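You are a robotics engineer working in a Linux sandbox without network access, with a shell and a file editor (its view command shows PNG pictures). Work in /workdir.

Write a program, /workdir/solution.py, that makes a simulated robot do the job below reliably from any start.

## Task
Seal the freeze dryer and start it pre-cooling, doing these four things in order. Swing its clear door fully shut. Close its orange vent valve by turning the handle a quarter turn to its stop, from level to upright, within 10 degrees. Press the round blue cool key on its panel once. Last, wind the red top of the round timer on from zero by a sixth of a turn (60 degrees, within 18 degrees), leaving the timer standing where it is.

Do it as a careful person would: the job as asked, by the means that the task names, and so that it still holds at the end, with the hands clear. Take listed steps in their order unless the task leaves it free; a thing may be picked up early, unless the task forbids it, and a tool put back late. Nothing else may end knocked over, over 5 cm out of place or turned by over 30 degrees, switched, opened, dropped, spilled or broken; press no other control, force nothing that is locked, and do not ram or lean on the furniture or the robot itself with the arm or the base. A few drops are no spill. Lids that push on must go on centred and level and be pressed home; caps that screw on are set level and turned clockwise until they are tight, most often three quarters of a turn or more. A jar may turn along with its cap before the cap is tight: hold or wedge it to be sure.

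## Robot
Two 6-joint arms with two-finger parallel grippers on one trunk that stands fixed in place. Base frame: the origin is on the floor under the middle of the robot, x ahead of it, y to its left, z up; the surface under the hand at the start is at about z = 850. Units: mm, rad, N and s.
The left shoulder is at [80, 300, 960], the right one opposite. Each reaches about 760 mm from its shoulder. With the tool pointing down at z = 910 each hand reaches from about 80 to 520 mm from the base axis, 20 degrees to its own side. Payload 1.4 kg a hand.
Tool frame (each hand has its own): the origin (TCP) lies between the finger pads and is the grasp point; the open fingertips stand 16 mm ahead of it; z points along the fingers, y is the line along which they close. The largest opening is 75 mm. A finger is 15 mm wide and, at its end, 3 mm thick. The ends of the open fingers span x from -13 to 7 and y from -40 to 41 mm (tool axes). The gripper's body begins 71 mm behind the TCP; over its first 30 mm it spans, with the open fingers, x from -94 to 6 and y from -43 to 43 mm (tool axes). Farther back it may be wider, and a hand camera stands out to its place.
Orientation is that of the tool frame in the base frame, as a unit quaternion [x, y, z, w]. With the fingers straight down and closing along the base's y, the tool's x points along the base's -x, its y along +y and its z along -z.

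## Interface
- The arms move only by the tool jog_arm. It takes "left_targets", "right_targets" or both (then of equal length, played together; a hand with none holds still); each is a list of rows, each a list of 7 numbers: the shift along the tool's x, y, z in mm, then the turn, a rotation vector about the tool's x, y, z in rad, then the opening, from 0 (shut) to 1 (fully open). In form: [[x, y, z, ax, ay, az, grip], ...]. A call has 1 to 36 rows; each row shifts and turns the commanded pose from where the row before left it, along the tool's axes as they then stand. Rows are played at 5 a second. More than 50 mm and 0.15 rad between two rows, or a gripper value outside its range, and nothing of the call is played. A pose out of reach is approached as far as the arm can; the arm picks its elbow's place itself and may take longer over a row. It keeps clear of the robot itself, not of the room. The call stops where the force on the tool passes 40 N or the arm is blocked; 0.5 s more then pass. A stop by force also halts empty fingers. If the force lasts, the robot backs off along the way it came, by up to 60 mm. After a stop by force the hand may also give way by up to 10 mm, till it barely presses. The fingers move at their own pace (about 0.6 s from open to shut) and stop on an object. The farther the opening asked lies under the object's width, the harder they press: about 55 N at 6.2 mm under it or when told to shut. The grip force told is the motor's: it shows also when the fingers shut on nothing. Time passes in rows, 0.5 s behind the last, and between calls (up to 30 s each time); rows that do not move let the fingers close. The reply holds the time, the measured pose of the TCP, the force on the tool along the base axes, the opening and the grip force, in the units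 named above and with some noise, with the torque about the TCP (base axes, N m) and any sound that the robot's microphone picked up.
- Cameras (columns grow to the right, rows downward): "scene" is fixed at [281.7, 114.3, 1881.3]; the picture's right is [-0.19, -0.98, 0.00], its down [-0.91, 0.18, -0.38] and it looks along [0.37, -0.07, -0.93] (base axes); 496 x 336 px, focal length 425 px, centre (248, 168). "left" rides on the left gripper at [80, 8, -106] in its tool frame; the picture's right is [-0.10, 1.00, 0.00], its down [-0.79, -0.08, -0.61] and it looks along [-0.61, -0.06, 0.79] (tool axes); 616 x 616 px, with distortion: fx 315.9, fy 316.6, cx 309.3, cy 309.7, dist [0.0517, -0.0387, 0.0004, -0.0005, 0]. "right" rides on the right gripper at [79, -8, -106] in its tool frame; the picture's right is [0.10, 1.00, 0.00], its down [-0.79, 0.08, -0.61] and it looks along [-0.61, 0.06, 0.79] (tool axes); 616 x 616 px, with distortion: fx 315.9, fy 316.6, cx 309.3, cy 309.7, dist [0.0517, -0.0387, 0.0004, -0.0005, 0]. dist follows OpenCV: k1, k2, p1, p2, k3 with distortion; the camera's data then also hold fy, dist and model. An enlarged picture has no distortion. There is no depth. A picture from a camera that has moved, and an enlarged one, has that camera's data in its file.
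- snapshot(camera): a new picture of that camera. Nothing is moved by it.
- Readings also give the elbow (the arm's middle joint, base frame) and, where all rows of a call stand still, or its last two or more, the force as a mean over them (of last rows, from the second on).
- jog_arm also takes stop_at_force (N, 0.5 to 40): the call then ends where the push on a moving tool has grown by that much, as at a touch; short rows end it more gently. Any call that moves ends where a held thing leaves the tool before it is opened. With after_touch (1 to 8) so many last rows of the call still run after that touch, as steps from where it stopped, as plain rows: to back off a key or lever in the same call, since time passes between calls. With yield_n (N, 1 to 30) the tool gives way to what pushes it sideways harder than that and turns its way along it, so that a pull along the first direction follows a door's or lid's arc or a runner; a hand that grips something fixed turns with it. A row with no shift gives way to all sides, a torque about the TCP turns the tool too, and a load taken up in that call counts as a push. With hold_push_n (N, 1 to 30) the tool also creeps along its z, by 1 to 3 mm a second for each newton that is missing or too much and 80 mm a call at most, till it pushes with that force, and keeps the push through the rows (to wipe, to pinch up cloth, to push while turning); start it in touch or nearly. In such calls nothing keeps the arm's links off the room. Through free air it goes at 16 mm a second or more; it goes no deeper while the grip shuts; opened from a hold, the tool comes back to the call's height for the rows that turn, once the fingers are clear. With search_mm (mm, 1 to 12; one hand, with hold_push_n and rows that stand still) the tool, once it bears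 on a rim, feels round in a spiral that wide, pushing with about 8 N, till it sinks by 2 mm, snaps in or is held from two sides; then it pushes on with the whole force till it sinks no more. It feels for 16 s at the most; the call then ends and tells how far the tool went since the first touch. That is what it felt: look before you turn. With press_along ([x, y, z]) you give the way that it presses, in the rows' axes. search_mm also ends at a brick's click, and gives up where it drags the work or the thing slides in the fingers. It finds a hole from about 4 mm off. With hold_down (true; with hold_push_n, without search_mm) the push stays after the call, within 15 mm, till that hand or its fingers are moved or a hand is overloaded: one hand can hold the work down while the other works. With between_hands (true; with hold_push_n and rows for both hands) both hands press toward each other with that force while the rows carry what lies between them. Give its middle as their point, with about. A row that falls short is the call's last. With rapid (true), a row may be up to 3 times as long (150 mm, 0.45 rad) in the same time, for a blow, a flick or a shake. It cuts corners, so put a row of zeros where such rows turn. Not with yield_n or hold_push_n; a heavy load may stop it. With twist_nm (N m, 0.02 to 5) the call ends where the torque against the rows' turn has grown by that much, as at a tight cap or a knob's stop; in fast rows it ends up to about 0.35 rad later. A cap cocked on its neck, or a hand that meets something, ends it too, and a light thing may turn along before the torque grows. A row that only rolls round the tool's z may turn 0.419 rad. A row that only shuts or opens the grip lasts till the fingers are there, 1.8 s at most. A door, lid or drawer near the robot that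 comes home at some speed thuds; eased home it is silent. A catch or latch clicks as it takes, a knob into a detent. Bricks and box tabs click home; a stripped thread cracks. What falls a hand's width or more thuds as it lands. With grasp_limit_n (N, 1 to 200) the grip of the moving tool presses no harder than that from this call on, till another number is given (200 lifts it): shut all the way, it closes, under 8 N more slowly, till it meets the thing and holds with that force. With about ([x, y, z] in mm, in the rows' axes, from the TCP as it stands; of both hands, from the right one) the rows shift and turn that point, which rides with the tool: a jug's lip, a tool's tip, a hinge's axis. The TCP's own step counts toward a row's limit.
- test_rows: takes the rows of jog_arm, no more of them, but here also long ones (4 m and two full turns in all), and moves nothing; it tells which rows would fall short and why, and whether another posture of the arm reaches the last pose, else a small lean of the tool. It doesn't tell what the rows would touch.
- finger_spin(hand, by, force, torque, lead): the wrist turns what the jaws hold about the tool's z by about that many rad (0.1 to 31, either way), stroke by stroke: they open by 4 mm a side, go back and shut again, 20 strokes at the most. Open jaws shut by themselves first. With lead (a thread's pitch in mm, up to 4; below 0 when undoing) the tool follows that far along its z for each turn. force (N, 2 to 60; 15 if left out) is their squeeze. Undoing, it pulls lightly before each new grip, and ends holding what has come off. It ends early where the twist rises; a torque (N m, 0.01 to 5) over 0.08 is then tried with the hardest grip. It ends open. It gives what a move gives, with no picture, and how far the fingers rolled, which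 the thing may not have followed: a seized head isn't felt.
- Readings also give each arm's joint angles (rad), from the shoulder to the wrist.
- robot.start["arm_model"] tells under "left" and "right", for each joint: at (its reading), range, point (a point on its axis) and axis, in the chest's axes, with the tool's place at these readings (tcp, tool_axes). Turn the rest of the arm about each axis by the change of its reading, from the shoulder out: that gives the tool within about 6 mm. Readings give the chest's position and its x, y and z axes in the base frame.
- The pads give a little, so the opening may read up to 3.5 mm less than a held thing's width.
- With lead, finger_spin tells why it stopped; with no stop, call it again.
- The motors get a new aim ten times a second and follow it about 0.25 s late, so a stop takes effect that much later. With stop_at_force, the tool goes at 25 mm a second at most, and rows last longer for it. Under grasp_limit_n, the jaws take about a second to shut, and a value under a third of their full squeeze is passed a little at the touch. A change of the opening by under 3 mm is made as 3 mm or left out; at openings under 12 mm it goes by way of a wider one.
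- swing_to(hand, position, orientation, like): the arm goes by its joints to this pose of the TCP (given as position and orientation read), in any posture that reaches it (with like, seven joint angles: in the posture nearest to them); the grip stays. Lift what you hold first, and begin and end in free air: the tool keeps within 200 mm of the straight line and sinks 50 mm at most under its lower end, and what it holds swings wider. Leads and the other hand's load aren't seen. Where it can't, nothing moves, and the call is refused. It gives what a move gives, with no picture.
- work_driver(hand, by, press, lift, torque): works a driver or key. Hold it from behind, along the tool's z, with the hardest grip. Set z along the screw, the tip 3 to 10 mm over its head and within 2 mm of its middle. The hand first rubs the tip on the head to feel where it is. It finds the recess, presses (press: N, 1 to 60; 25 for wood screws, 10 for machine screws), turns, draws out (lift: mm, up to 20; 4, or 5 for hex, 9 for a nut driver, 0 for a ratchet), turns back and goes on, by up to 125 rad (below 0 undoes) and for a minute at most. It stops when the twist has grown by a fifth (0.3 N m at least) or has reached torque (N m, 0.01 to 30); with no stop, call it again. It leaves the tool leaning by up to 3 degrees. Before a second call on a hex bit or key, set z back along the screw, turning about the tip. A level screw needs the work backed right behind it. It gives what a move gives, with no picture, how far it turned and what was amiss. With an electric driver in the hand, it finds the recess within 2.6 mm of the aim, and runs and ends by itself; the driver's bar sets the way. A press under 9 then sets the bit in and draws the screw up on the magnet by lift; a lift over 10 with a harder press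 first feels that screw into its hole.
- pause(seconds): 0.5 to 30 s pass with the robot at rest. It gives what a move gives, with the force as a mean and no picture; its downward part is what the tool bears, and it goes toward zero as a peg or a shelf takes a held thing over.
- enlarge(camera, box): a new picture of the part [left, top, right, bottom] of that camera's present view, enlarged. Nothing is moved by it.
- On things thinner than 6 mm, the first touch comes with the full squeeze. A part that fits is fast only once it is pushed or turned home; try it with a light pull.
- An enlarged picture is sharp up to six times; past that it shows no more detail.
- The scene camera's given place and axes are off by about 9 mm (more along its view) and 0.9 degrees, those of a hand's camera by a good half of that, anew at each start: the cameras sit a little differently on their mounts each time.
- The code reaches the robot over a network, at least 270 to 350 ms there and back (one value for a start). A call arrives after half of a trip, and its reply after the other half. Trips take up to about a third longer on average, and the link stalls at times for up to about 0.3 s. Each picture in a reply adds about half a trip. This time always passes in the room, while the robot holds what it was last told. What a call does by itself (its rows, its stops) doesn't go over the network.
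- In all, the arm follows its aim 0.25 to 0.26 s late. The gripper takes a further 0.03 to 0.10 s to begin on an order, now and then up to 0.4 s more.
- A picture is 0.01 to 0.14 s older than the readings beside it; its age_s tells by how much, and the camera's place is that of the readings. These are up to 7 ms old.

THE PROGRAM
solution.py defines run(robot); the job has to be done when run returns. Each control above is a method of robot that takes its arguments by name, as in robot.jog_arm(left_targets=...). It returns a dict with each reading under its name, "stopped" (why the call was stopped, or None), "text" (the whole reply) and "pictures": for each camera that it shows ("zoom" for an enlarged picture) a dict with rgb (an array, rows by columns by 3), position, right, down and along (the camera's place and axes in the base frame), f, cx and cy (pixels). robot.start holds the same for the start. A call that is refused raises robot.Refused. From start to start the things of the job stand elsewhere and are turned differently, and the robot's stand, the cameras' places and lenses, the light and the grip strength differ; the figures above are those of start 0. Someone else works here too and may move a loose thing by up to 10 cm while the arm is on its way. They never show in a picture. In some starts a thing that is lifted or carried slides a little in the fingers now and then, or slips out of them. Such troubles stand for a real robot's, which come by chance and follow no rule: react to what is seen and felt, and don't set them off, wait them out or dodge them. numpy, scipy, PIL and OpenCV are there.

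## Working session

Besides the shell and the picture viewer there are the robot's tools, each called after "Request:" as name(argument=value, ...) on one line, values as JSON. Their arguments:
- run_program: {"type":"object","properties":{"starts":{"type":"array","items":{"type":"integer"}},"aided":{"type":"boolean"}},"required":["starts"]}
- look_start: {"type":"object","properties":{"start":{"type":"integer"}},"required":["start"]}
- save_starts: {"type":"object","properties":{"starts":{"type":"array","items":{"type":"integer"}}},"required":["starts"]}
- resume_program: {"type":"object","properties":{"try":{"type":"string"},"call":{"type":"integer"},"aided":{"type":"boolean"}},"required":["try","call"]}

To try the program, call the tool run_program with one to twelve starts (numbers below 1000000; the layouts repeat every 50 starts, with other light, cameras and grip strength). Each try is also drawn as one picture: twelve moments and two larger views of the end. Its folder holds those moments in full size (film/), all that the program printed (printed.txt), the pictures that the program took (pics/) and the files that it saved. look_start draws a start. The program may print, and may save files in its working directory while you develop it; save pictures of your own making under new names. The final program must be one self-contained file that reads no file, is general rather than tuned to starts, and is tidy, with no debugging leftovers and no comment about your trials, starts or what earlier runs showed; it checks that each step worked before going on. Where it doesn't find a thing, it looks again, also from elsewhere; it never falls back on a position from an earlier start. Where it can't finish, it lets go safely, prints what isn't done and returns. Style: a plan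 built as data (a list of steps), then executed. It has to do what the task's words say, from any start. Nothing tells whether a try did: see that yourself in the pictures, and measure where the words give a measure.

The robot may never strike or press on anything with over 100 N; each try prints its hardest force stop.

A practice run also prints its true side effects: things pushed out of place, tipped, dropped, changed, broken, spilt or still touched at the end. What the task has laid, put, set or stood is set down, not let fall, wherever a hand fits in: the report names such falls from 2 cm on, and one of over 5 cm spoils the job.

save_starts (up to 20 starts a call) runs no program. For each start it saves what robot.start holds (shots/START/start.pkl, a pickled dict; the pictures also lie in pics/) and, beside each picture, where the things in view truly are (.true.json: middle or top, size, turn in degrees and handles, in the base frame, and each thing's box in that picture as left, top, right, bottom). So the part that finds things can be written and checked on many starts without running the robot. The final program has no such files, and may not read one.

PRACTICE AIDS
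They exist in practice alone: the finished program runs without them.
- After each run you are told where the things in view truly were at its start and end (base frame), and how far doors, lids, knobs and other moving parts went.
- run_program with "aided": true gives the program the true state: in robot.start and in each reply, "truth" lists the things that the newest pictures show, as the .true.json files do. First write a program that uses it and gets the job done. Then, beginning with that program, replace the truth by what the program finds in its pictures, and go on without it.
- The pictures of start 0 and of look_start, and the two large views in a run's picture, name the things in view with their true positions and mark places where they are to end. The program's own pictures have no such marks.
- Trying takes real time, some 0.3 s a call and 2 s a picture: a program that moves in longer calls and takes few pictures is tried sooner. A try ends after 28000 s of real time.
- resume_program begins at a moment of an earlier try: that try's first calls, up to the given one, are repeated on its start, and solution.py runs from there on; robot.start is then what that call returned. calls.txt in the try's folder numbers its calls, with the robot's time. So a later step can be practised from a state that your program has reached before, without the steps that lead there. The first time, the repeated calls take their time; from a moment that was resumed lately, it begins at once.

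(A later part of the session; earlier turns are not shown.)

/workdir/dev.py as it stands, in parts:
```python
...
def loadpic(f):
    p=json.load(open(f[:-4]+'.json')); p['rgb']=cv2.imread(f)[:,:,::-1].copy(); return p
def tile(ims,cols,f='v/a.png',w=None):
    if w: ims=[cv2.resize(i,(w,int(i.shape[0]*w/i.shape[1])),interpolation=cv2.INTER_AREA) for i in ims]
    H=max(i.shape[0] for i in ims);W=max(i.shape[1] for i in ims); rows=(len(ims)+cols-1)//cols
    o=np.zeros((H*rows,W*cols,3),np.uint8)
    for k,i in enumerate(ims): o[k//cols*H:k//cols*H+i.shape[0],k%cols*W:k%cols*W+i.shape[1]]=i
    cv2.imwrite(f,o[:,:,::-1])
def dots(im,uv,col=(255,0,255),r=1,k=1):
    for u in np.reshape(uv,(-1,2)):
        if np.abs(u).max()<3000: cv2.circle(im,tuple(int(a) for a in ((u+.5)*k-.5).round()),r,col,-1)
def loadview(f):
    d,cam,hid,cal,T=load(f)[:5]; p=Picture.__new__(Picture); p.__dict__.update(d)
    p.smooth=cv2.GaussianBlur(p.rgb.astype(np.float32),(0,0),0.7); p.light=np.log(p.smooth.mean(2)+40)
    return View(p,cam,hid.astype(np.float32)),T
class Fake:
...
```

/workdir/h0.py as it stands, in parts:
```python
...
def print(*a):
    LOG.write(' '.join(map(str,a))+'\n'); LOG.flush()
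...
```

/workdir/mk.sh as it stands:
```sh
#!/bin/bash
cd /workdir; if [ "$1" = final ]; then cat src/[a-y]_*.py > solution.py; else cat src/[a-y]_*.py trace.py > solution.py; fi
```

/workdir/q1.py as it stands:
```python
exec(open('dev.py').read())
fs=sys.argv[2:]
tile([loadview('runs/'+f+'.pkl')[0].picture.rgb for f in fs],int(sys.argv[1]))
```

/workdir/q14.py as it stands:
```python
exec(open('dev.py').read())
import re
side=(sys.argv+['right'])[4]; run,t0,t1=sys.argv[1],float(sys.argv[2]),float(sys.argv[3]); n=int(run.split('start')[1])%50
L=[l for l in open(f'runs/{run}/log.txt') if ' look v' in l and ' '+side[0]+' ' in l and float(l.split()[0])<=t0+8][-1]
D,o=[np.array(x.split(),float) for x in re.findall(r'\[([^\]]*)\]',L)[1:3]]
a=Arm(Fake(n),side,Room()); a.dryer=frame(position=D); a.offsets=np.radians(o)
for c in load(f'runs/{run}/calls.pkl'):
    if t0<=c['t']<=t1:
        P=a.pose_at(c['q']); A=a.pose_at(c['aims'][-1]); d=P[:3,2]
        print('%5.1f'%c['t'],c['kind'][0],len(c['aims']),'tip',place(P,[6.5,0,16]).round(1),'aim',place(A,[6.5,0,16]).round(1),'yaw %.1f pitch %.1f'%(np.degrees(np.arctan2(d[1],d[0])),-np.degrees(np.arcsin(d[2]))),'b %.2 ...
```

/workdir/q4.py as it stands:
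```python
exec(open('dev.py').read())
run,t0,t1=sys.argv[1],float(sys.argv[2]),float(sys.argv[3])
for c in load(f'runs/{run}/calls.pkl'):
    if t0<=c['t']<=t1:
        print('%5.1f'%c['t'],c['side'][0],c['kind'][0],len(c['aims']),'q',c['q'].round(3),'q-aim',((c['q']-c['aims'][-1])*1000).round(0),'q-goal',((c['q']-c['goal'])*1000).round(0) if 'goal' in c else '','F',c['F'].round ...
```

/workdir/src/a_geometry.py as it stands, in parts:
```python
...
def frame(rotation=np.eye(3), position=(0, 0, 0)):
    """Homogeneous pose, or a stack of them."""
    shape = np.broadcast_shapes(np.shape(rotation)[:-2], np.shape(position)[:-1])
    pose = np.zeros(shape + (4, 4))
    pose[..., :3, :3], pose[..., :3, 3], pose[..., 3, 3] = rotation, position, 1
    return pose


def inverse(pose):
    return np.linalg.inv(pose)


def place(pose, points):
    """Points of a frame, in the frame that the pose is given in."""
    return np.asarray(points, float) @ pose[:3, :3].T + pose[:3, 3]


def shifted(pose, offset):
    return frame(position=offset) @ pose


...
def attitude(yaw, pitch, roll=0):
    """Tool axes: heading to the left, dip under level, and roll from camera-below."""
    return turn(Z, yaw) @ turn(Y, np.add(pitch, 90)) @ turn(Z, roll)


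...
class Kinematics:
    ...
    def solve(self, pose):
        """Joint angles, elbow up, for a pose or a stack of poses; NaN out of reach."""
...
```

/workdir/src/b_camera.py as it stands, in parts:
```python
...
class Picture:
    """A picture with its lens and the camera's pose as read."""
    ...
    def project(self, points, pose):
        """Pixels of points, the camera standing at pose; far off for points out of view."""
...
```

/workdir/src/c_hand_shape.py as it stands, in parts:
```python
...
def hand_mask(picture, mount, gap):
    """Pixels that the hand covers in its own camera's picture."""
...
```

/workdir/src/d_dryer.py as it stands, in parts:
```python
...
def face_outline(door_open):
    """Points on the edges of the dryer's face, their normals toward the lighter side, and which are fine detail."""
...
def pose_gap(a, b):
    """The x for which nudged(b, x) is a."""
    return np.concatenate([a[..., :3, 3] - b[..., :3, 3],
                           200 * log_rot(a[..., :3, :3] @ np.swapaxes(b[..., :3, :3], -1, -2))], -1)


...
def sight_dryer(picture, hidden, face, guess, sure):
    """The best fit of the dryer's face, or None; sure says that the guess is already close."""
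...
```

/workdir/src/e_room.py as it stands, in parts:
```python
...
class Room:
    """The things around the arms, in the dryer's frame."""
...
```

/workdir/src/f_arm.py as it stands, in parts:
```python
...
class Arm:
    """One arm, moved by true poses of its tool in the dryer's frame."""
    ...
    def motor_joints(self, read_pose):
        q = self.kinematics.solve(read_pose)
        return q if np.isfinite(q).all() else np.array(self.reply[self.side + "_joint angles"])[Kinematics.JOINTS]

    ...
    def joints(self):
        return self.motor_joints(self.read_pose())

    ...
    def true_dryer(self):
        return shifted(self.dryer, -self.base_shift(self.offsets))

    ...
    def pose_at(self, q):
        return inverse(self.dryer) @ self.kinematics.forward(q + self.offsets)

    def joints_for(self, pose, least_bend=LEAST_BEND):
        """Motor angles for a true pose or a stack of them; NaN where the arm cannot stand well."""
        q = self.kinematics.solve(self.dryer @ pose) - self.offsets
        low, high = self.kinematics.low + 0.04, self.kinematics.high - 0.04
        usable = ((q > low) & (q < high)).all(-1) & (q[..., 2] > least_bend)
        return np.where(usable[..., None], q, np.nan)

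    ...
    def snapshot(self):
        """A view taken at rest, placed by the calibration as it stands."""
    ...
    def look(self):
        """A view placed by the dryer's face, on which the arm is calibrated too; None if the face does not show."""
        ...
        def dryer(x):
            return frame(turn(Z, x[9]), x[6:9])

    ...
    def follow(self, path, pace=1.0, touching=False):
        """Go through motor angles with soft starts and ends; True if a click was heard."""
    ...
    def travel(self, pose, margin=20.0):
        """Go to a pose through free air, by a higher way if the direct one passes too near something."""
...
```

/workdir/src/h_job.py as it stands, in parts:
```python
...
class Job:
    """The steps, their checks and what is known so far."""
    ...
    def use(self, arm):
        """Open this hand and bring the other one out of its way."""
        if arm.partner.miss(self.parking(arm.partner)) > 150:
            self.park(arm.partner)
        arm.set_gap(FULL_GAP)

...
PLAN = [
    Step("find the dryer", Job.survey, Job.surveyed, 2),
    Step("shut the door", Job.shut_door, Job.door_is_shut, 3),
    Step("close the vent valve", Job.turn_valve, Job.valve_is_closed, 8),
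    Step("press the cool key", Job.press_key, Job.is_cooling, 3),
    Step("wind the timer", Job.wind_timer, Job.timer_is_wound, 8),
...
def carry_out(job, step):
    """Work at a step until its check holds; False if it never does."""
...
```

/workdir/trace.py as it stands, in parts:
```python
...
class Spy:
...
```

View /workdir/v/a.png

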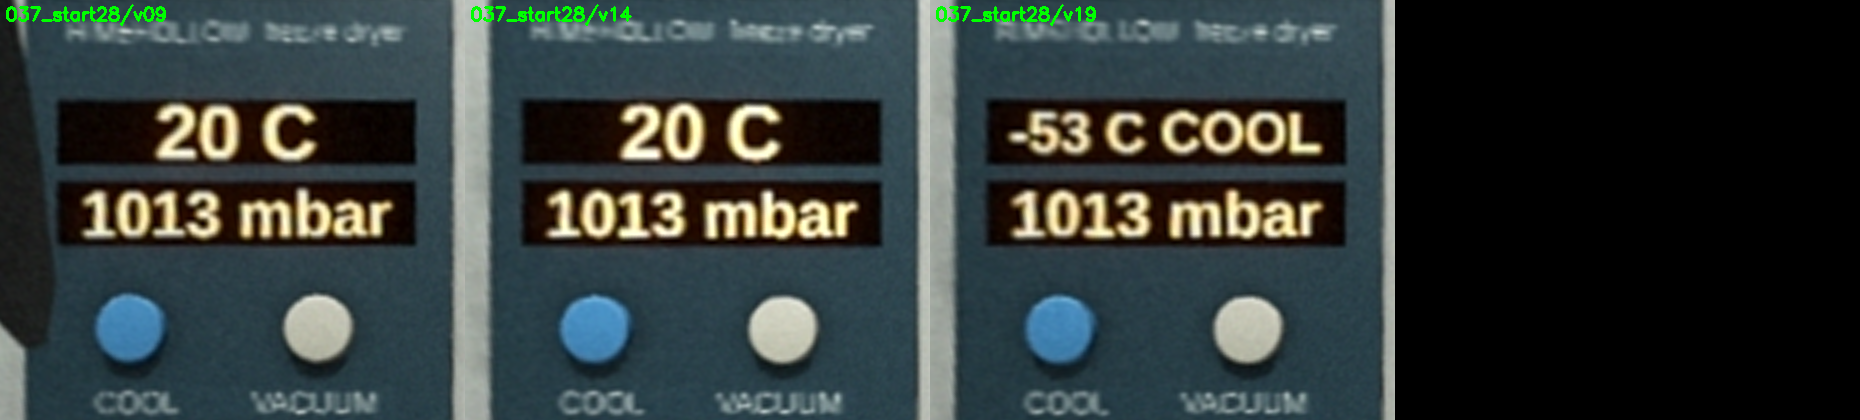

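```bash
cd /workdir; python3 q14.py 037_start28 208 226 left; python3 q14.py 037_start28 290 300 left; python3 q4.py 037_start28 208 226; python3 q1.py 3 037_start28/v11 037_start28/v12 037_start28/v17
```

```text
209.3 f 15 tip [-23.2   1.2  -1.1] aim [-21.2   1.8  -9.7] yaw -5.7 pitch -15.0 b 0.85 F [-10.   4.  -0.] 
213.2 f 4 tip [-20.9   0.3  -1.4] aim [-18.4   0.9 -10.1] yaw -5.7 pitch -15.0 b 0.82 F [-9.  4. -1.] 
215.3 p 7 tip [-2.6  0.4 -3.1] aim [  0.2   1.4 -10.9] yaw -5.6 pitch -14.7 b 0.53 F [-9.  4. -0.] 
216.5 p 2 tip [-0.7  1.2 -0.6] aim [  3.    1.7 -10.9] yaw -5.7 pitch -14.9 b 0.49 F [-14.   6.  -1.] 
219.3 p 4 tip [-21.5  -1.6 -30.4] aim [-20.9  -3.2 -50.7] yaw -6.0 pitch -12.1 b 0.85 F [15. -8. -2.] stops so far: 1, the hardest at 40 N
225.3 f 26 tip [-85.3   7.2  -9.8] aim [-85.    3.6 -35.1] yaw -5.7 pitch -15.4 b 1.38 F [ 6. -3. -1.] stops so far: 1, the hardest at 40 N
290.6 f 13 tip [-24.3   1.1  -3.2] aim [-21.1   1.6 -10.6] yaw -11.4 pitch -14.7 b 0.93 F [-8.  3. -0.] stops so far: 1, the hardest at 40 N
294.5 f 4 tip [-20.8   0.4  -3. ] aim [-17.8   1.1 -10.9] yaw -11.5 pitch -14.7 b 0.89 F [-8.  4.  0.] stops so far: 1, the hardest at 40 N
296.5 p 6 tip [-3.5  0.1 -3.6] aim [ -0.5   1.6 -10.4] yaw -11.7 pitch -14.8 b 0.67 F [-16.   7.  -1.] heard: click|stops so far: 1, the hardest at 40 N
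298.1 p 4 tip [-33.7   0.4   2.3] aim [-35.9  -1.2   3.5] yaw -11.8 pitch -15.7 b 1.02 F [ 9. -3. -0.] stops so far: 1, the hardest at 40 N
209.3 l f 15 q [ 0.46  1.1   0.85 -0.74  1.88 -0.19] q-aim [  3. -11.   3.  -8.   6.  -3.] q-goal [-2.  1. -6.  3. -2. -5.] F [-10.   4.  -0.] 
213.2 l f 4 q [ 0.46  1.11  0.82 -0.73  1.88 -0.19] q-aim [  3. -16.  12. -11.   3.  -8.] q-goal [ 0. -5.  7. -2. -2. -4.] F [-9.  4. -1.] 
215.3 l p 7 q [ 0.45  1.26  0.53 -0.58  1.87 -0.19] q-aim [  5. -22.  25. -14.   6. -10.] q-goal  F [-9.  4. -0.] 
216.5 l p 2 q [ 0.45  1.28  0.49 -0.56  1.87 -0.18] q-aim [  4. -42.  59. -32.   4. -11.] q-goal  F [-14.   6.  -1.] 
219.3 l p 4 q [ 0.46  1.13  0.85 -0.72  1.89 -0.18] q-aim [ -2. -24.  -2.  -6.  -4.   1.] q-goal  F [15. -8. -2.] stops so far: 1, the hardest at 40 N
225.3 l f 26 q [ 0.5   0.84  1.39 -1.03  1.92 -0.2 ] q-aim [ -6. -29.  -5. -14.  -7.  -3.] q-goal [ -2. -42.  -1. -21.  -4.  -7.] F [ 6. -3. -1.] stops so far: 1, the hardest at 40 N
```

View /workdir/v/a.png

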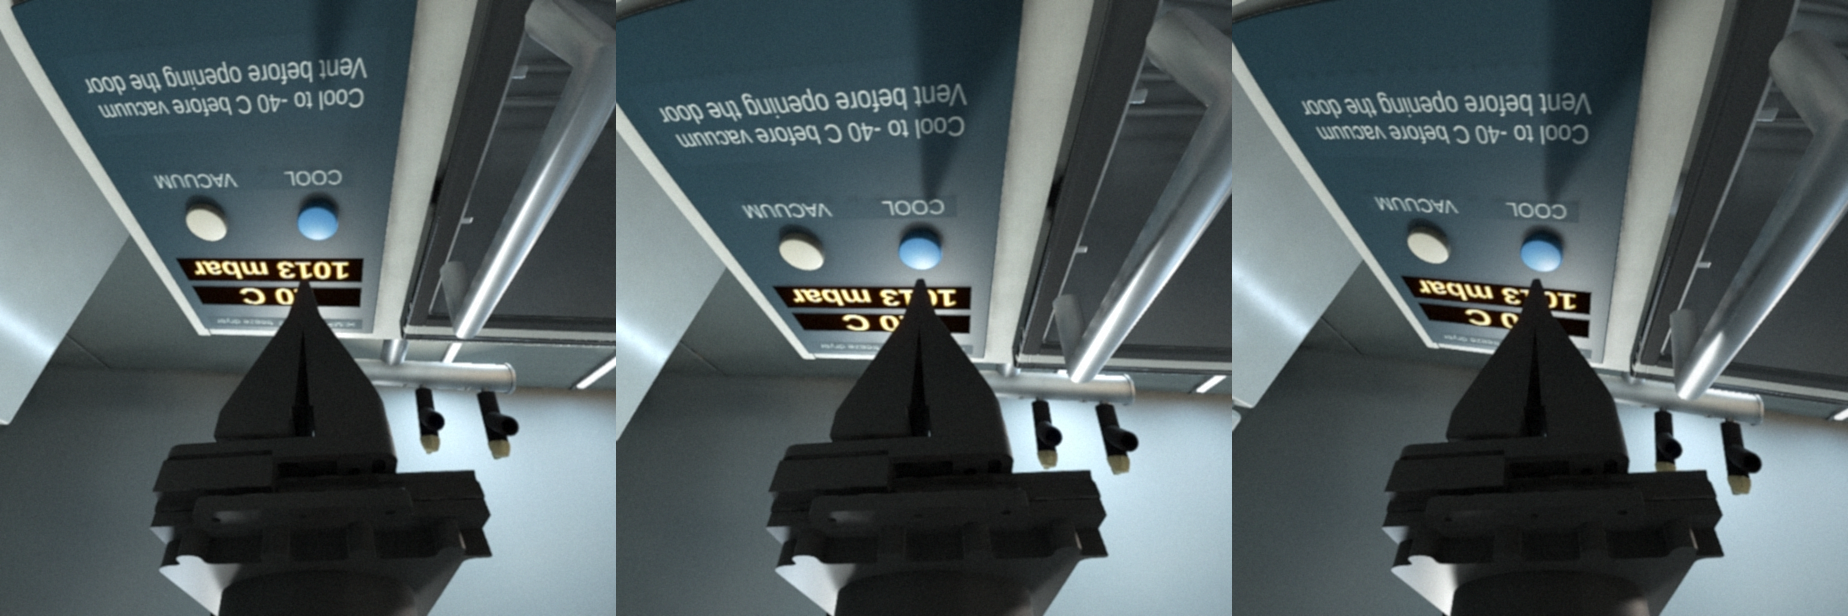

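```bash
cd /workdir; cat probe.py; cp solution.py /tmp/sol_traced.py; cat > solution.py <<'EOF'
def run(robot):
    r=robot.start
    print(r['text'][:900])
    for t in r.get('truth') or []:
        if 'key' in t['name']: print(t)
    r=robot.snapshot(camera='left')
    for t in r.get('truth') or []:
        if 'key' in t['name']: print(t)
    robot.enlarge(camera='left',box=[240,200,380,340])
EOF
```

```text
def run(robot):
    robot=Spy(robot); job=Job(robot); out=open('res.txt','w')
    carry_out(job,PLAN[0]); carry_out(job,PLAN[1])
    job.read_panel(valve_angle)
    arm,gap,pose=key_touch(job.arms); job.use(arm); arm.set_gap(gap); tip=place(inverse(pose),KEY)
    for distance, move in ((STANDOFF, arm.travel), (35, arm.glide)):
        move(shifted(pose, -distance * X)); arm.look()
    for x in (-20,-12,-6,-2,2,5,8,-12):
        arm.follow(arm.joints_for(shifted(pose,x*X),0)[None],0.4,touching=True)
        v=arm.snapshot(); s=sight_dryer(v.picture,v.hidden,face_outline(False),v.camera,True)
        P=s.camera@inverse(arm.mount)
        out.write(f"{x} b{arm.joints[2]:.2f} read {place(arm.pose,tip)} seen {place(P,tip)} rot {np.degrees(pose_gap(P,arm.pose)[3:]/200)} hits {s.hits} F{arm.force} key {TR['T']['cool key']['now']}\n"); out.flush()
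```

Request:
resume_program(try="037_start28", call=77, aided=true)

```text
start 28: the program ran to its end; ended at 218 s after 2 calls; force stops 0; side effects: none; picture: runs/039_start28/film.png
truly, at the start (base frame, mm): freeze dryer door middle [700.0, 229.0, 1030.0], turned to 40.0 degrees (shut 0.0, open 115.0); vent valve middle [775.0, -50.0, 928.0], turned to 90.0 degrees (shut 0.0, open 90.0); cool key middle [796.0, 18.0, 1062.0], slid to -0.0 (shut 0.0, open 2.0); dial middle [486.0, 85.0, 898.0], turned to 0.0 degrees (shut 0.0, open 355.0); kitchen timer middle [486.0, 85.0, 867.0], turned -129.0 degrees; left cupboard door middle [429.0, 314.0, 460.0], turned to 0.0 degrees (shut 0.0, open 108.0)
truly, at the end (base frame, mm): freeze dryer door middle [786.0, 198.0, 1030.0], turned to 0.0 degrees (shut 0.0, open 115.0); vent valve middle [775.0, -50.0, 928.0], turned to -0.0 degrees (shut 0.0, open 90.0); cool key middle [796.0, 18.0, 1062.0], slid to -0.0 (shut 0.0, open 2.0); dial middle [486.0, 85.0, 898.0], turned to 0.0 degrees (shut 0.0, open 355.0); vacuum key middle [796.0, -44.0, 1062.0], slid to -0.0 (shut 0.0, open 2.0); freeze dryer power switch middle [793.0, 30.0, 920.0], turned to -11.0 degrees (shut 11.0, open -11.0); empty glass vial middle [930.0, -186.0, 874.0], turned -90.0 degrees; empty glass vial middle [970.0, -186.0, 874.0], turned -90.0 degrees; empty glass vial middle [930.0, -220.0, 874.0], turned -90.0 degrees; kitchen timer middle [486.0, 85.0, 867.0], turned -129.0 degrees; empty vial tray middle [950.0, -220.0, 861.0], turned -90.0 degrees; empty glass vial middle [970.0, -220.0, 874.0], turned -90.0 degrees; empty glass vial middle [930.0, -254.0, 874.0], turned -90.0 degrees; empty glass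 vial middle [970.0, -254.0, 874.0], turned -90.0 degrees; spray bottle trigger middle [1110.0, -213.0, 1075.0], turned to -0.0 degrees (shut 0.0, open 20.0)
truly, parts that move: freeze dryer door turns from 0 (shut) to 115 (open) degrees: 40 at the start, 0 to 40 on the way, 0 at the end; vent valve turns from 0 (shut) to 90 (open) degrees: 90 at the start, -0 to 90 on the way, -0 at the end; cool key slides from 0 (shut) to 2 (open) mm: -0 at the start, -0 to -0 on the way, -0 at the end; dial turns from 0 (shut) to 355 (open) degrees: 0 at the start, 0 to 0 on the way, 0 at the end; left cupboard door turns from 0 (shut) to 108 (open) degrees: 0 at the start, 0 to 0 on the way, 0 at the end; vacuum key slides from 0 (shut) to 2 (open) mm: -0 at the start, -0 to -0 on the way, -0 at the end; freeze dryer power switch turns from 11 (shut) to -11 (open) degrees: -11 at the start, -11 to -11 on the way, -11 at the end; spray bottle trigger turns from 0 (shut) to 20 (open) degrees: -0 at the start, -0 to -0 on the way, -0 at the end
time: 216.5
left_position: [766.8, 25.1, 1088.2]
left_orientation: [0.059, 0.572, -0.023, 0.818]
left_ft_force: [-14.5, 6.0, -0.1]
left_moment: [0.01, -0.14, 0.08]
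left_finger_gap: 0.0
left_gripper_force: 36.1
left_joint angles: [0.445, 1.285, 0.0, 0.478, -0.552, 1.868, -0.183]
left_elbow: [306.9, 182.0, 1034.9]
right_position: [371.0, -319.3, 1071.8]
right_orientation: [-0.076, 0.838, 0.043, 0.539]
right_ft_force: [1.9, 0.8, 0.9]
right_moment: [0.0, -0.04, -0.04]
right_finger_gap: 75.0
right_gripper_force: 0.1
right_joint angles: [-0.223, -0.611, 0.0, 2.272, 0.37, 1.216, -0.182]
right_elbow: [-68.1, -270.9, 1176.1]
left joints allow a turn about the tool's z of: [0.175, -2.094]
chest position: [0.0, 0.1, 960.1]
chest axes: [[1.0, 0.0, 0.0], [0.0, 1.0, 0.0], [0.0, 0.0, 1.0]]
{'name': 'cool key', 'centre': [796.0, 18.0, 1062.0], 'handles': [[792.0, 18.0, 1062.0]], 'moves': 'slides', 'axis': [1.0, 0.0, 0.0], 'now': -0.0, 'shut_open': [0.0, 2.0]}
{'name': 'vacuum key', 'centre': [796.0, -44.0, 1062.0], 'handles': [[792.0, -44.0, 1062.0]], 'moves': 'slides', 'axis': [1.0, 0.0, 0.0], 'now': -0.0, 'shut_open': [0.0, 2.0]}
{'name': 'cool key', 'centre': [796.0, 18.0, 1062.0], 'handles': [[792.0, 18.0, 1062.0]], 'moves': 'slides', 'axis': [1.0, 0.0, 0.0], 'now': -0.0, 'shut_open': [0.0, 2.0]}
{'name': 'vacuum key', 'centre': [796.0, -44.0, 1062.0], 'handles': [[792.0, -44.0, 1062.0]], 'moves': 'slides', 'axis': [1.0, 0.0, 0.0], 'now': -0.0, 'shut_open': [0.0, 2.0]}
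```

```bash
cd /workdir; cp /tmp/sol_traced.py solution.py; ls runs/039_start28/pics runs/039_start28/film; python3 - <<'EOF'
exec(open('dev.py').read())
fs=sorted(glob.glob('runs/039_start28/pics/*.png'))
tile([cv2.imread(f)[:,:,::-1] for f in fs[-2:]],2)
EOF
```

```text
runs/039_start28/film:
00_0s.png
01_19s.png
02_42s.png
03_54s.png
04_69s.png
05_90s.png
06_102s.png
07_123s.png
08_140s.png
09_160s.png
10_195s.png
11_218s.png

runs/039_start28/pics:
104_left.json
104_left.png
105_zoom.json
105_zoom.png
```

View /workdir/v/a.png

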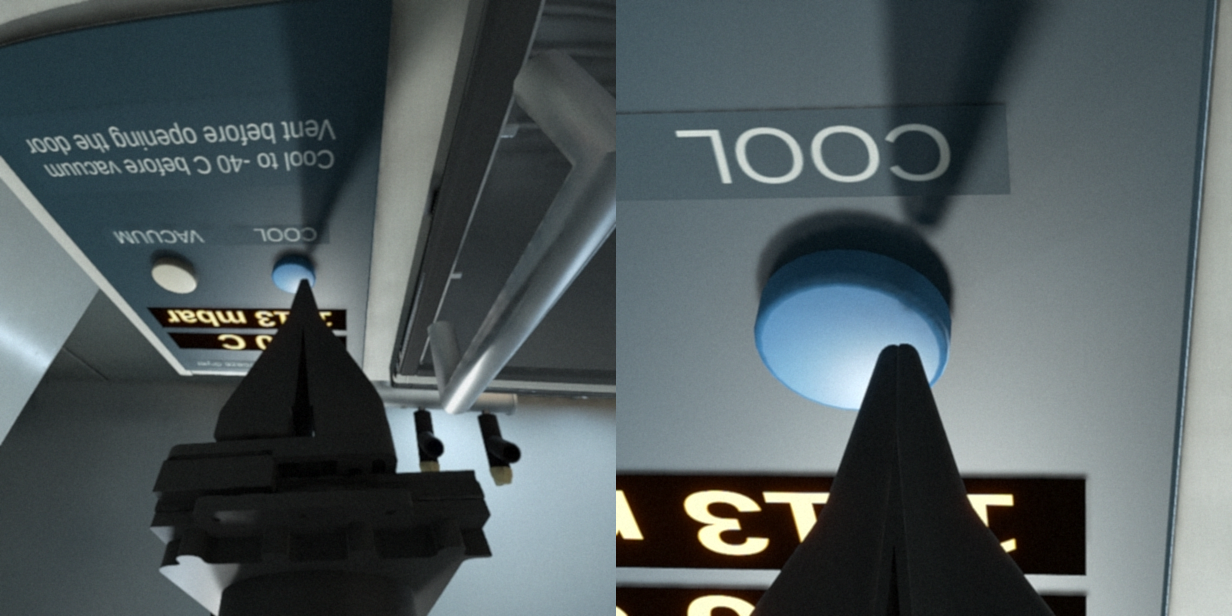

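```bash
cd /workdir; cat > q23.py <<'EOF'
exec(open('dev.py').read())
a=Arm(Fake(28),'left',Room())
print('mount',a.found_mount is not None,pose_gap(a.mount,a.read_mount))
p=Picture(loadpic('runs/039_start28/pics/104_left.png'))
v,_=loadview('runs/037_start28/v12.pkl')
hid=hand_mask(p,a.mount,0)
s=sight_dryer(p,hid,face_outline(False),shifted(v.camera,20*X),True)
P=s.camera@inverse(a.mount); print(s.hits,'tip',place(P,[6.5,0,16]),place(P,[-7,0,16]),'cam',s.camera[:3,3])
a.dryer=frame(position=[787.6,23.3,1061.5]); a.offsets=np.radians([0,.4,.2,4.3,2.2,5.1])
q=a.motor_joints(p.read@inverse(a.read_mount)); R=a.pose_at(q); print('read',place(R,[6.5,0,16]),'gap',pose_gap(P,R),q)
for n in (10,11,12,15,16,17):
    v,_=loadview('runs/037_start28/v%d.pkl'%n); P=v.camera@inverse(a.mount)
    q=a.motor_joints(v.picture.read@inverse(a.read_mount)); R=a.pose_at(q); print(n,'seen',place(P,[6.5,0,16]),'read',place(R,[6.5,0,16]),'gap',pose_gap(P,R),q)
EOF
python3 q23.py
```

```text
mount True [ 3.73  2.37 -4.48 -0.02  0.12 -1.24]
85 tip [-11.34   6.53  -6.25] [-14.68   6.8    6.82] cam [-112.63   28.98 -111.61]
read [-0.6   1.22 -4.57] gap [-10.7    5.57  -1.64   0.63   0.57  -3.25] [ 0.45  1.28  0.49 -0.56  1.87 -0.18]
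10 seen [-100.49  -14.74    1.99] read [-101.83  -17.57    1.63] gap [ 1.34  2.84  0.37  0.27  0.07 -0.12] [ 0.56  0.81  1.38 -1.01  1.99 -0.17]
11 seen [-46.27  -3.52  -1.46] read [-46.4   -3.09  -1.91] gap [ 0.14 -0.33  0.45  0.01 -0.05 -1.22] [ 0.49  0.99  1.06 -0.85  1.9  -0.19]
12 seen [-23.86   1.58  -1.76] read [-23.3    1.9   -1.97] gap [-0.55 -0.21  0.25  0.47  0.32 -1.25] [ 0.46  1.1   0.85 -0.74  1.88 -0.19]
15 seen [-82.42   3.1   -4.75] read [-83.71   0.34  -4.83] gap [ 1.28  2.74  0.06  0.29 -0.16  0.08] [ 0.48  0.82  1.39 -0.98  1.8  -0.16]
16 seen [-46.26  -4.52  -2.64] read [-46.31  -4.13  -3.37] gap [ 0.08 -0.26  0.74  0.35  0.07 -1.56] [ 0.45  0.96  1.11 -0.85  1.77 -0.15]
17 seen [-25.15   0.94  -3.93] read [-24.57   1.32  -4.49] gap [-0.57 -0.37  0.62  0.8   0.58 -0.24] [ 0.43  1.06  0.94 -0.77  1.75 -0.15]
```

```bash
cd /workdir; cat >> q23.py <<'EOF'
im=cv2.resize(p.rgb,None,fx=2,fy=2,interpolation=cv2.INTER_CUBIC); im2=im.copy()
dots(im,p.project(face_outline(False).points,s.camera),k=2)
dots(im,p.project([[6.5,0,16],[-7,0,16]],a.mount),(0,255,0),2,k=2)
dots(im2,p.project(face_outline(False).points,a.pose_at(a.motor_joints(p.read@inverse(a.read_mount)))@a.mount),k=2)
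tile([im[:900],im2[:900]],2)
EOF
python3 q23.py >/dev/null
```

```text
(no output)
```

View /workdir/v/a.png

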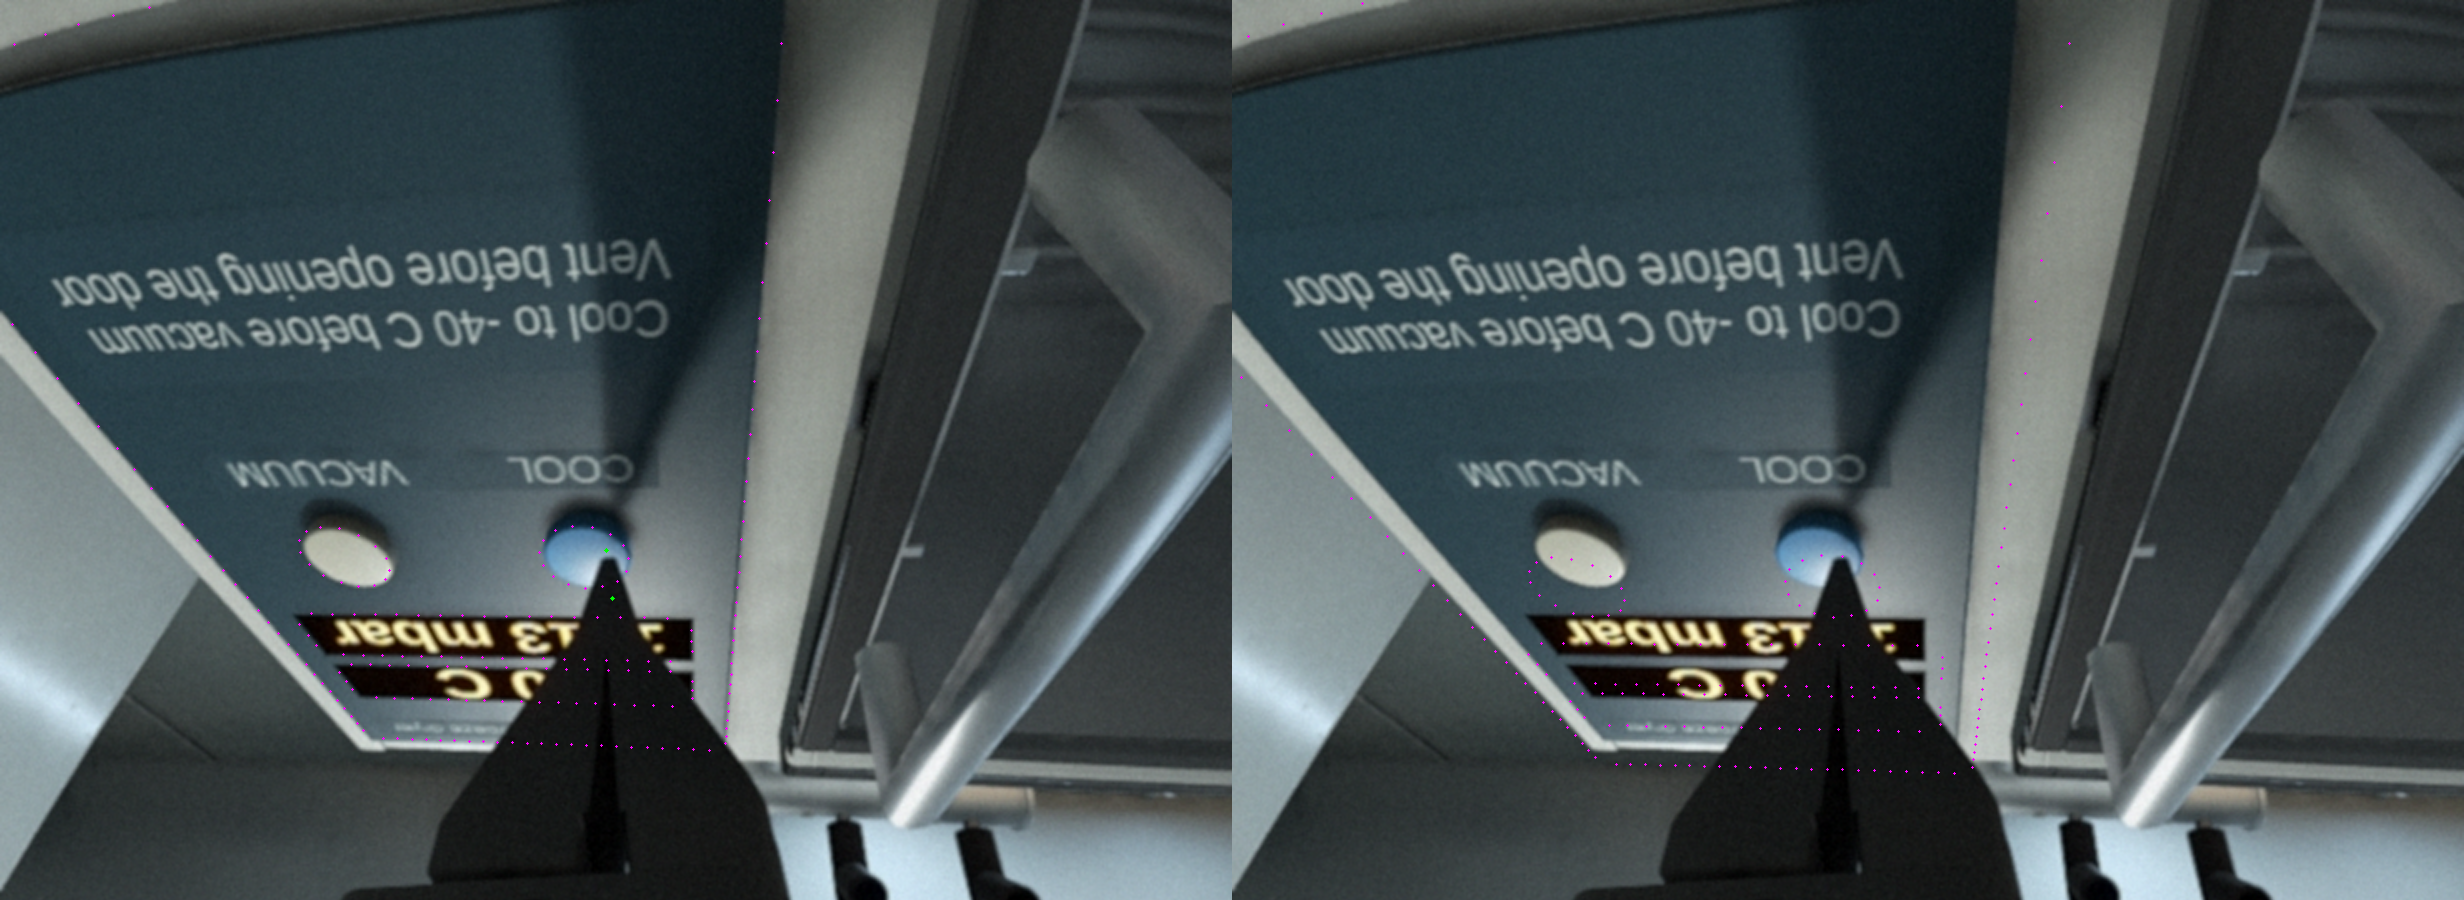

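```bash
cd /workdir; cat > q24.py <<'EOF'
exec(open('dev.py').read())
a=Arm(Fake(28),'left',Room()); k=a.kinematics
print(k.low,k.high); print(k.points, k.wrist, k.tool[:3,3])
p=Picture(loadpic('runs/039_start28/pics/104_left.png'))
v,_=loadview('runs/037_start28/v12.pkl')
s=sight_dryer(p,hand_mask(p,a.mount,0),face_outline(False),shifted(v.camera,20*X),True)
P=s.camera@inverse(a.mount); D=frame(position=(800,18,1062))
for dx in (-6,-4,-2,0,2,4,6): print(dx,k.solve(D@shifted(P,dx*X)))
for n in (10,11,12,15,16,17):
    v,_=loadview('runs/037_start28/v%d.pkl'%n); P=v.camera@inverse(a.mount); print(n,k.solve(D@P),a.motor_joints(v.picture.read@inverse(a.read_mount)))
EOF
python3 q24.py
```

```text
[-2.58 -1.54  0.03 -1.54  0.03 -2.06] [3.02 2.06 3.05 1.54 3.11 2.06]
[[  60.   300.1  919.2]
 [  80.   300.1  960.1]
 [ 198.8  300.2 1195.9]
 [ 441.   300.4 1125.5]
 [ 481.2  300.5 1051.9]
 [ 442.   300.4 1016.2]] [ 441.68  300.48 1051.54] [399.2 300.3 884.8]
-6 [ 0.44  1.23  0.62 -0.54  1.89 -0.09]
-4 [ 0.44  1.25  0.58 -0.52  1.89 -0.09]
-2 [ 0.44  1.27  0.54 -0.5   1.89 -0.09]
0 [ 0.44  1.29  0.49 -0.47  1.88 -0.09]
2 [ 0.44  1.33  0.42 -0.44  1.88 -0.09]
4 [ 0.44  1.38  0.31 -0.38  1.88 -0.09]
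6 [ 0.44   nan   nan   nan  1.88 -0.09]
10 [ 0.55  0.87  1.29 -0.88  2.01 -0.08] [ 0.56  0.81  1.38 -1.01  1.99 -0.17]
11 [ 0.48  1.07  0.92 -0.7   1.93 -0.1 ] [ 0.49  0.99  1.06 -0.85  1.9  -0.19]
12 [ 0.46  1.2   0.67 -0.57  1.91 -0.1 ] [ 0.46  1.1   0.85 -0.74  1.88 -0.19]
15 [ 0.47  0.87  1.3  -0.86  1.83 -0.07] [ 0.48  0.82  1.39 -0.98  1.8  -0.16]
16 [ 0.45  1.04  0.98 -0.71  1.8  -0.06] [ 0.45  0.96  1.11 -0.85  1.77 -0.15]
17 [ 0.43  1.14  0.77 -0.61  1.79 -0.06] [ 0.43  1.06  0.94 -0.77  1.75 -0.15]
```

```bash
cd /workdir; cat > probe2.py <<'EOF'

def run(robot):
    robot=Spy(robot); job=Job(robot); out=open('res.txt','w')
    carry_out(job,PLAN[0]); carry_out(job,PLAN[1])
    D=frame(position=np.array(TR['T']['vent valve']['pivot'])-[-14,-68,-134])
    arm=job.left; job.use(arm); k=arm.kinematics
    arm.travel(frame(attitude(-15,-8),(-130,0,0))); arm.look()
    arm.travel(frame(attitude(-15,-8),(-80,-20,0))); arm.look()
    out.write(f"D {D[:3,3]} eff {arm.dryer[:3,3]} true {arm.true_dryer[:3,3]}\n")
    R=attitude(-10,-8)
    xs=np.arange(-200,-40,0.5); P=frame(R,np.c_[xs,np.full_like(xs,-75),0*xs])
    b=k.solve(D@P)[:,2]; x0=xs[np.nanargmin(np.abs(b-0.85))]
    arm.travel(frame(R,(x0,-75,0))); arm.look()
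    for x in [*np.arange(x0+6,x0+50,3),x0+10,x0]:
        pose=frame(R,(x,-75,0)); q=arm.joints_for(pose,0.37)
        if not np.isfinite(q).all() or x>-30: continue
        try: arm.follow(q[None],0.4,touching=True)
        except Unfinished as e: out.write(str(e)+'\n')
        v=arm.snapshot(); s=sight_dryer(v.picture,v.hidden,face_outline(False),v.camera,True)
        if s is None: continue
        P=s.camera@inverse(arm.mount); r=arm.reply
        out.write(f"{x} b{arm.joints[2]:.3f} aim b{arm.motor_joints(arm.aim)[2]:.3f} nominal b of read {k.solve(D@arm.pose)[2]:.3f} of seen {k.solve(D@P)[2]:.3f} read {arm.pose[:3,3]} gap {pose_gap(P,arm.pose)} hits {s.hits} F{arm.force} elbow {r['left_elbow']} {r['left_joint angles']}\n"); out.flush()
EOF
./mk.sh; cat probe2.py >> solution.py
```

```text
(no output)
```

Request:
run_program(starts=[28,0,20], aided=true)

```text
start 28: the program ran to its end; ended at 167 s after 78 calls; force stops 0; side effects: none; picture: runs/040_start28/film.png
truly, at the start (base frame, mm): freeze dryer door middle [700.0, 229.0, 1030.0], turned to 40.0 degrees (shut 0.0, open 115.0); vent valve middle [775.0, -50.0, 928.0], turned to 90.0 degrees (shut 0.0, open 90.0); cool key middle [796.0, 18.0, 1062.0], slid to -0.0 (shut 0.0, open 2.0); dial middle [486.0, 85.0, 898.0], turned to 0.0 degrees (shut 0.0, open 355.0); kitchen timer middle [486.0, 85.0, 867.0], turned -129.0 degrees; left cupboard door middle [429.0, 314.0, 460.0], turned to 0.0 degrees (shut 0.0, open 108.0)
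truly, at the end (base frame, mm): freeze dryer door middle [786.0, 198.0, 1030.0], turned to 0.0 degrees (shut 0.0, open 115.0); vent valve middle [775.0, -50.0, 928.0], turned to 90.0 degrees (shut 0.0, open 90.0); cool key middle [796.0, 18.0, 1062.0], slid to -0.0 (shut 0.0, open 2.0); dial middle [486.0, 85.0, 898.0], turned to 0.0 degrees (shut 0.0, open 355.0); vacuum key middle [796.0, -44.0, 1062.0], slid to -0.0 (shut 0.0, open 2.0); freeze dryer power switch middle [793.0, 30.0, 920.0], turned to -11.0 degrees (shut 11.0, open -11.0); empty glass vial middle [930.0, -186.0, 874.0], turned -90.0 degrees; empty glass vial middle [930.0, -220.0, 874.0], turned -90.0 degrees; empty glass vial middle [970.0, -186.0, 874.0], turned -90.0 degrees; empty glass vial middle [930.0, -254.0, 874.0], turned -90.0 degrees; empty vial tray middle [950.0, -220.0, 861.0], turned -90.0 degrees; empty glass vial middle [970.0, -220.0, 874.0], turned -90.0 degrees; empty glass vial middle [970.0, -254.0, 874.0], turned -90.0 degrees; sponge middle [940.0, -350.0, 866.0]; spray bottle trigger middle [1110.0, -213.0, 1075.0], turned to -0.0 degrees (shut 0.0, open 20.0)
truly, parts that move: freeze dryer door turns from 0 (shut) to 115 (open) degrees: 40 at the start, 0 to 40 on the way, 0 at the end; vent valve turns from 0 (shut) to 90 (open) degrees: 90 at the start, 90 to 90 on the way, 90 at the end; cool key slides from 0 (shut) to 2 (open) mm: -0 at the start, -0 to -0 on the way, -0 at the end; dial turns from 0 (shut) to 355 (open) degrees: 0 at the start, 0 to 0 on the way, 0 at the end; left cupboard door turns from 0 (shut) to 108 (open) degrees: 0 at the start, 0 to 0 on the way, 0 at the end; vacuum key slides from 0 (shut) to 2 (open) mm: -0 at the start, -0 to -0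 on the way, -0 at the end; freeze dryer power switch turns from 11 (shut) to -11 (open) degrees: -11 at the start, -11 to -11 on the way, -11 at the end; spray bottle trigger turns from 0 (shut) to 20 (open) degrees: -0 at the start, -0 to -0 on the way, -0 at the end

start 0: the program ran to its end; ended at 186 s after 85 calls; force stops 0; side effects: none; picture: runs/040_start0/film.png
truly, at the start (base frame, mm): freeze dryer door middle [700.0, 179.0, 1030.0], turned to 40.0 degrees (shut 0.0, open 115.0); vent valve middle [775.0, -100.0, 928.0], turned to 90.0 degrees (shut 0.0, open 90.0); cool key middle [796.0, -32.0, 1062.0], slid to -0.0 (shut 0.0, open 2.0); dial middle [657.0, 19.0, 898.0], turned to 0.0 degrees (shut 0.0, open 355.0); kitchen timer middle [657.0, 19.0, 867.0], turned -146.0 degrees; left cupboard door middle [429.0, 264.0, 460.0], turned to 0.0 degrees (shut 0.0, open 108.0)
truly, at the end (base frame, mm): freeze dryer door middle [786.0, 148.0, 1030.0], turned to 0.0 degrees (shut 0.0, open 115.0); vent valve middle [775.0, -100.0, 928.0], turned to 90.0 degrees (shut 0.0, open 90.0); cool key middle [796.0, -32.0, 1062.0], slid to -0.0 (shut 0.0, open 2.0); dial middle [657.0, 19.0, 898.0], turned to 0.0 degrees (shut 0.0, open 355.0); vacuum key middle [796.0, -94.0, 1062.0], slid to -0.0 (shut 0.0, open 2.0); freeze dryer power switch middle [793.0, -20.0, 920.0], turned to -11.0 degrees (shut 11.0, open -11.0); kitchen timer middle [657.0, 19.0, 867.0], turned -146.0 degrees; empty glass vial middle [930.0, -236.0, 874.0], turned -90.0 degrees; empty glass vial middle [930.0, -270.0, 874.0], turned -90.0 degrees; empty glass vial middle [930.0, -304.0, 874.0], turned -90.0 degrees; empty glass vial middle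 [970.0, -236.0, 874.0], turned -90.0 degrees; empty vial tray middle [950.0, -270.0, 861.0], turned -90.0 degrees; empty glass vial middle [970.0, -270.0, 874.0], turned -90.0 degrees; empty glass vial middle [970.0, -304.0, 874.0], turned -90.0 degrees; sponge middle [940.0, -400.0, 866.0]
truly, parts that move: freeze dryer door turns from 0 (shut) to 115 (open) degrees: 40 at the start, 0 to 40 on the way, 0 at the end; vent valve turns from 0 (shut) to 90 (open) degrees: 90 at the start, 90 to 90 on the way, 90 at the end; cool key slides from 0 (shut) to 2 (open) mm: -0 at the start, -0 to -0 on the way, -0 at the end; dial turns from 0 (shut) to 355 (open) degrees: 0 at the start, 0 to 0 on the way, 0 at the end; left cupboard door turns from 0 (shut) to 108 (open) degrees: 0 at the start, 0 to 0 on the way, 0 at the end; vacuum key slides from 0 (shut) to 2 (open) mm: -0 at the start, -0 to -0 on the way, -0 at the end; freeze dryer power switch turns from 11 (shut) to -11 (open) degrees: -11 at the start, -11 to -11 on the way, -11 at the end; spray bottle trigger turns from 0 (shut) to 20 (open) degrees: -0 at the start, -0 to -0 on the way, -0 at the end

start 20: the program crashed; ended at 99 s after 28 calls; force stops 0; side effects: none; picture: runs/040_start20/film.png
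truly, at the start (base frame, mm): freeze dryer door middle [700.0, 179.0, 1030.0], turned to 40.0 degrees (shut 0.0, open 115.0); vent valve middle [775.0, -100.0, 928.0], turned to 90.0 degrees (shut 0.0, open 90.0); cool key middle [796.0, -32.0, 1062.0], slid to -0.0 (shut 0.0, open 2.0); dial middle [498.0, -24.0, 898.0], turned to 0.0 degrees (shut 0.0, open 355.0); kitchen timer middle [498.0, -24.0, 867.0], turned 14.0 degrees; left cupboard door middle [429.0, 264.0, 460.0], turned to 0.0 degrees (shut 0.0, open 108.0); right cupboard door middle [429.0, -164.0, 460.0], turned to 0.0 degrees (shut 0.0, open 108.0)
truly, at the end (base frame, mm): freeze dryer door middle [786.0, 148.0, 1030.0], turned to 0.0 degrees (shut 0.0, open 115.0); vent valve middle [775.0, -100.0, 928.0], turned to 90.0 degrees (shut 0.0, open 90.0); cool key middle [796.0, -32.0, 1062.0], slid to -0.0 (shut 0.0, open 2.0); dial middle [498.0, -24.0, 898.0], turned to 0.0 degrees (shut 0.0, open 355.0); vacuum key middle [796.0, -94.0, 1062.0], slid to -0.0 (shut 0.0, open 2.0); freeze dryer power switch middle [793.0, -20.0, 920.0], turned to -11.0 degrees (shut 11.0, open -11.0); kitchen timer middle [498.0, -24.0, 867.0], turned 14.0 degrees; empty glass vial middle [930.0, -236.0, 874.0], turned -90.0 degrees; empty glass vial middle [930.0, -270.0, 874.0], turned -90.0 degrees; empty glass vial middle [970.0, -236.0, 874.0], turned -90.0 degrees; empty vial tray middle [950.0, -270.0, 861.0], turned -90.0 degrees; empty glass vial middle [930.0, -304.0, 874.0], turned -90.0 degrees; empty glass vial middle [970.0, -270.0, 874.0], turned -90.0 degrees
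truly, parts that move: freeze dryer door turns from 0 (shut) to 115 (open) degrees: 40 at the start, 0 to 40 on the way, 0 at the end; vent valve turns from 0 (shut) to 90 (open) degrees: 90 at the start, 90 to 90 on the way, 90 at the end; cool key slides from 0 (shut) to 2 (open) mm: -0 at the start, -0 to -0 on the way, -0 at the end; dial turns from 0 (shut) to 355 (open) degrees: 0 at the start, 0 to 0 on the way, 0 at the end; left cupboard door turns from 0 (shut) to 108 (open) degrees: 0 at the start, 0 to 0 on the way, 0 at the end; right cupboard door turns from 0 (shut) to 108 (open) degrees: 0 at the start, 0 to 0 on the way, 0 at the end; vacuum key slides from 0 (shut) to 2 (open) mm: -0 at the start, -0 to -0 on the way, -0 at the end; freeze dryer power switch turns from 11 (shut) to -11 (open) degrees: -11 at the start, -11 to -11 on the way, -11 at the end
Traceback (most recent call last):
  File "solution.py", line 1515, in run
    arm.travel(frame(attitude(-15,-8),(-80,-20,0))); arm.look()
    ~~~~~~~~~~^^^^^^^^^^^^^^^^^^^^^^^^^^^^^^^^^^^^^
  File "solution.py", line 1472, in g
    try: r=f(*a,**k)
           ~^^^^^^^^
  File "solution.py", line 951, in travel
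    start, goal = self.joints, self.checked(self.joints_for(pose))
                               ~~~~~~~~~~~~^^^^^^^^^^^^^^^^^^^^^^^
  File "solution.py", line 771, in checked
    raise Unfinished(f"a pose is out of the {self.side} arm's reach")
<run_path>.Unfinished: a pose is out of the left arm's reach
```

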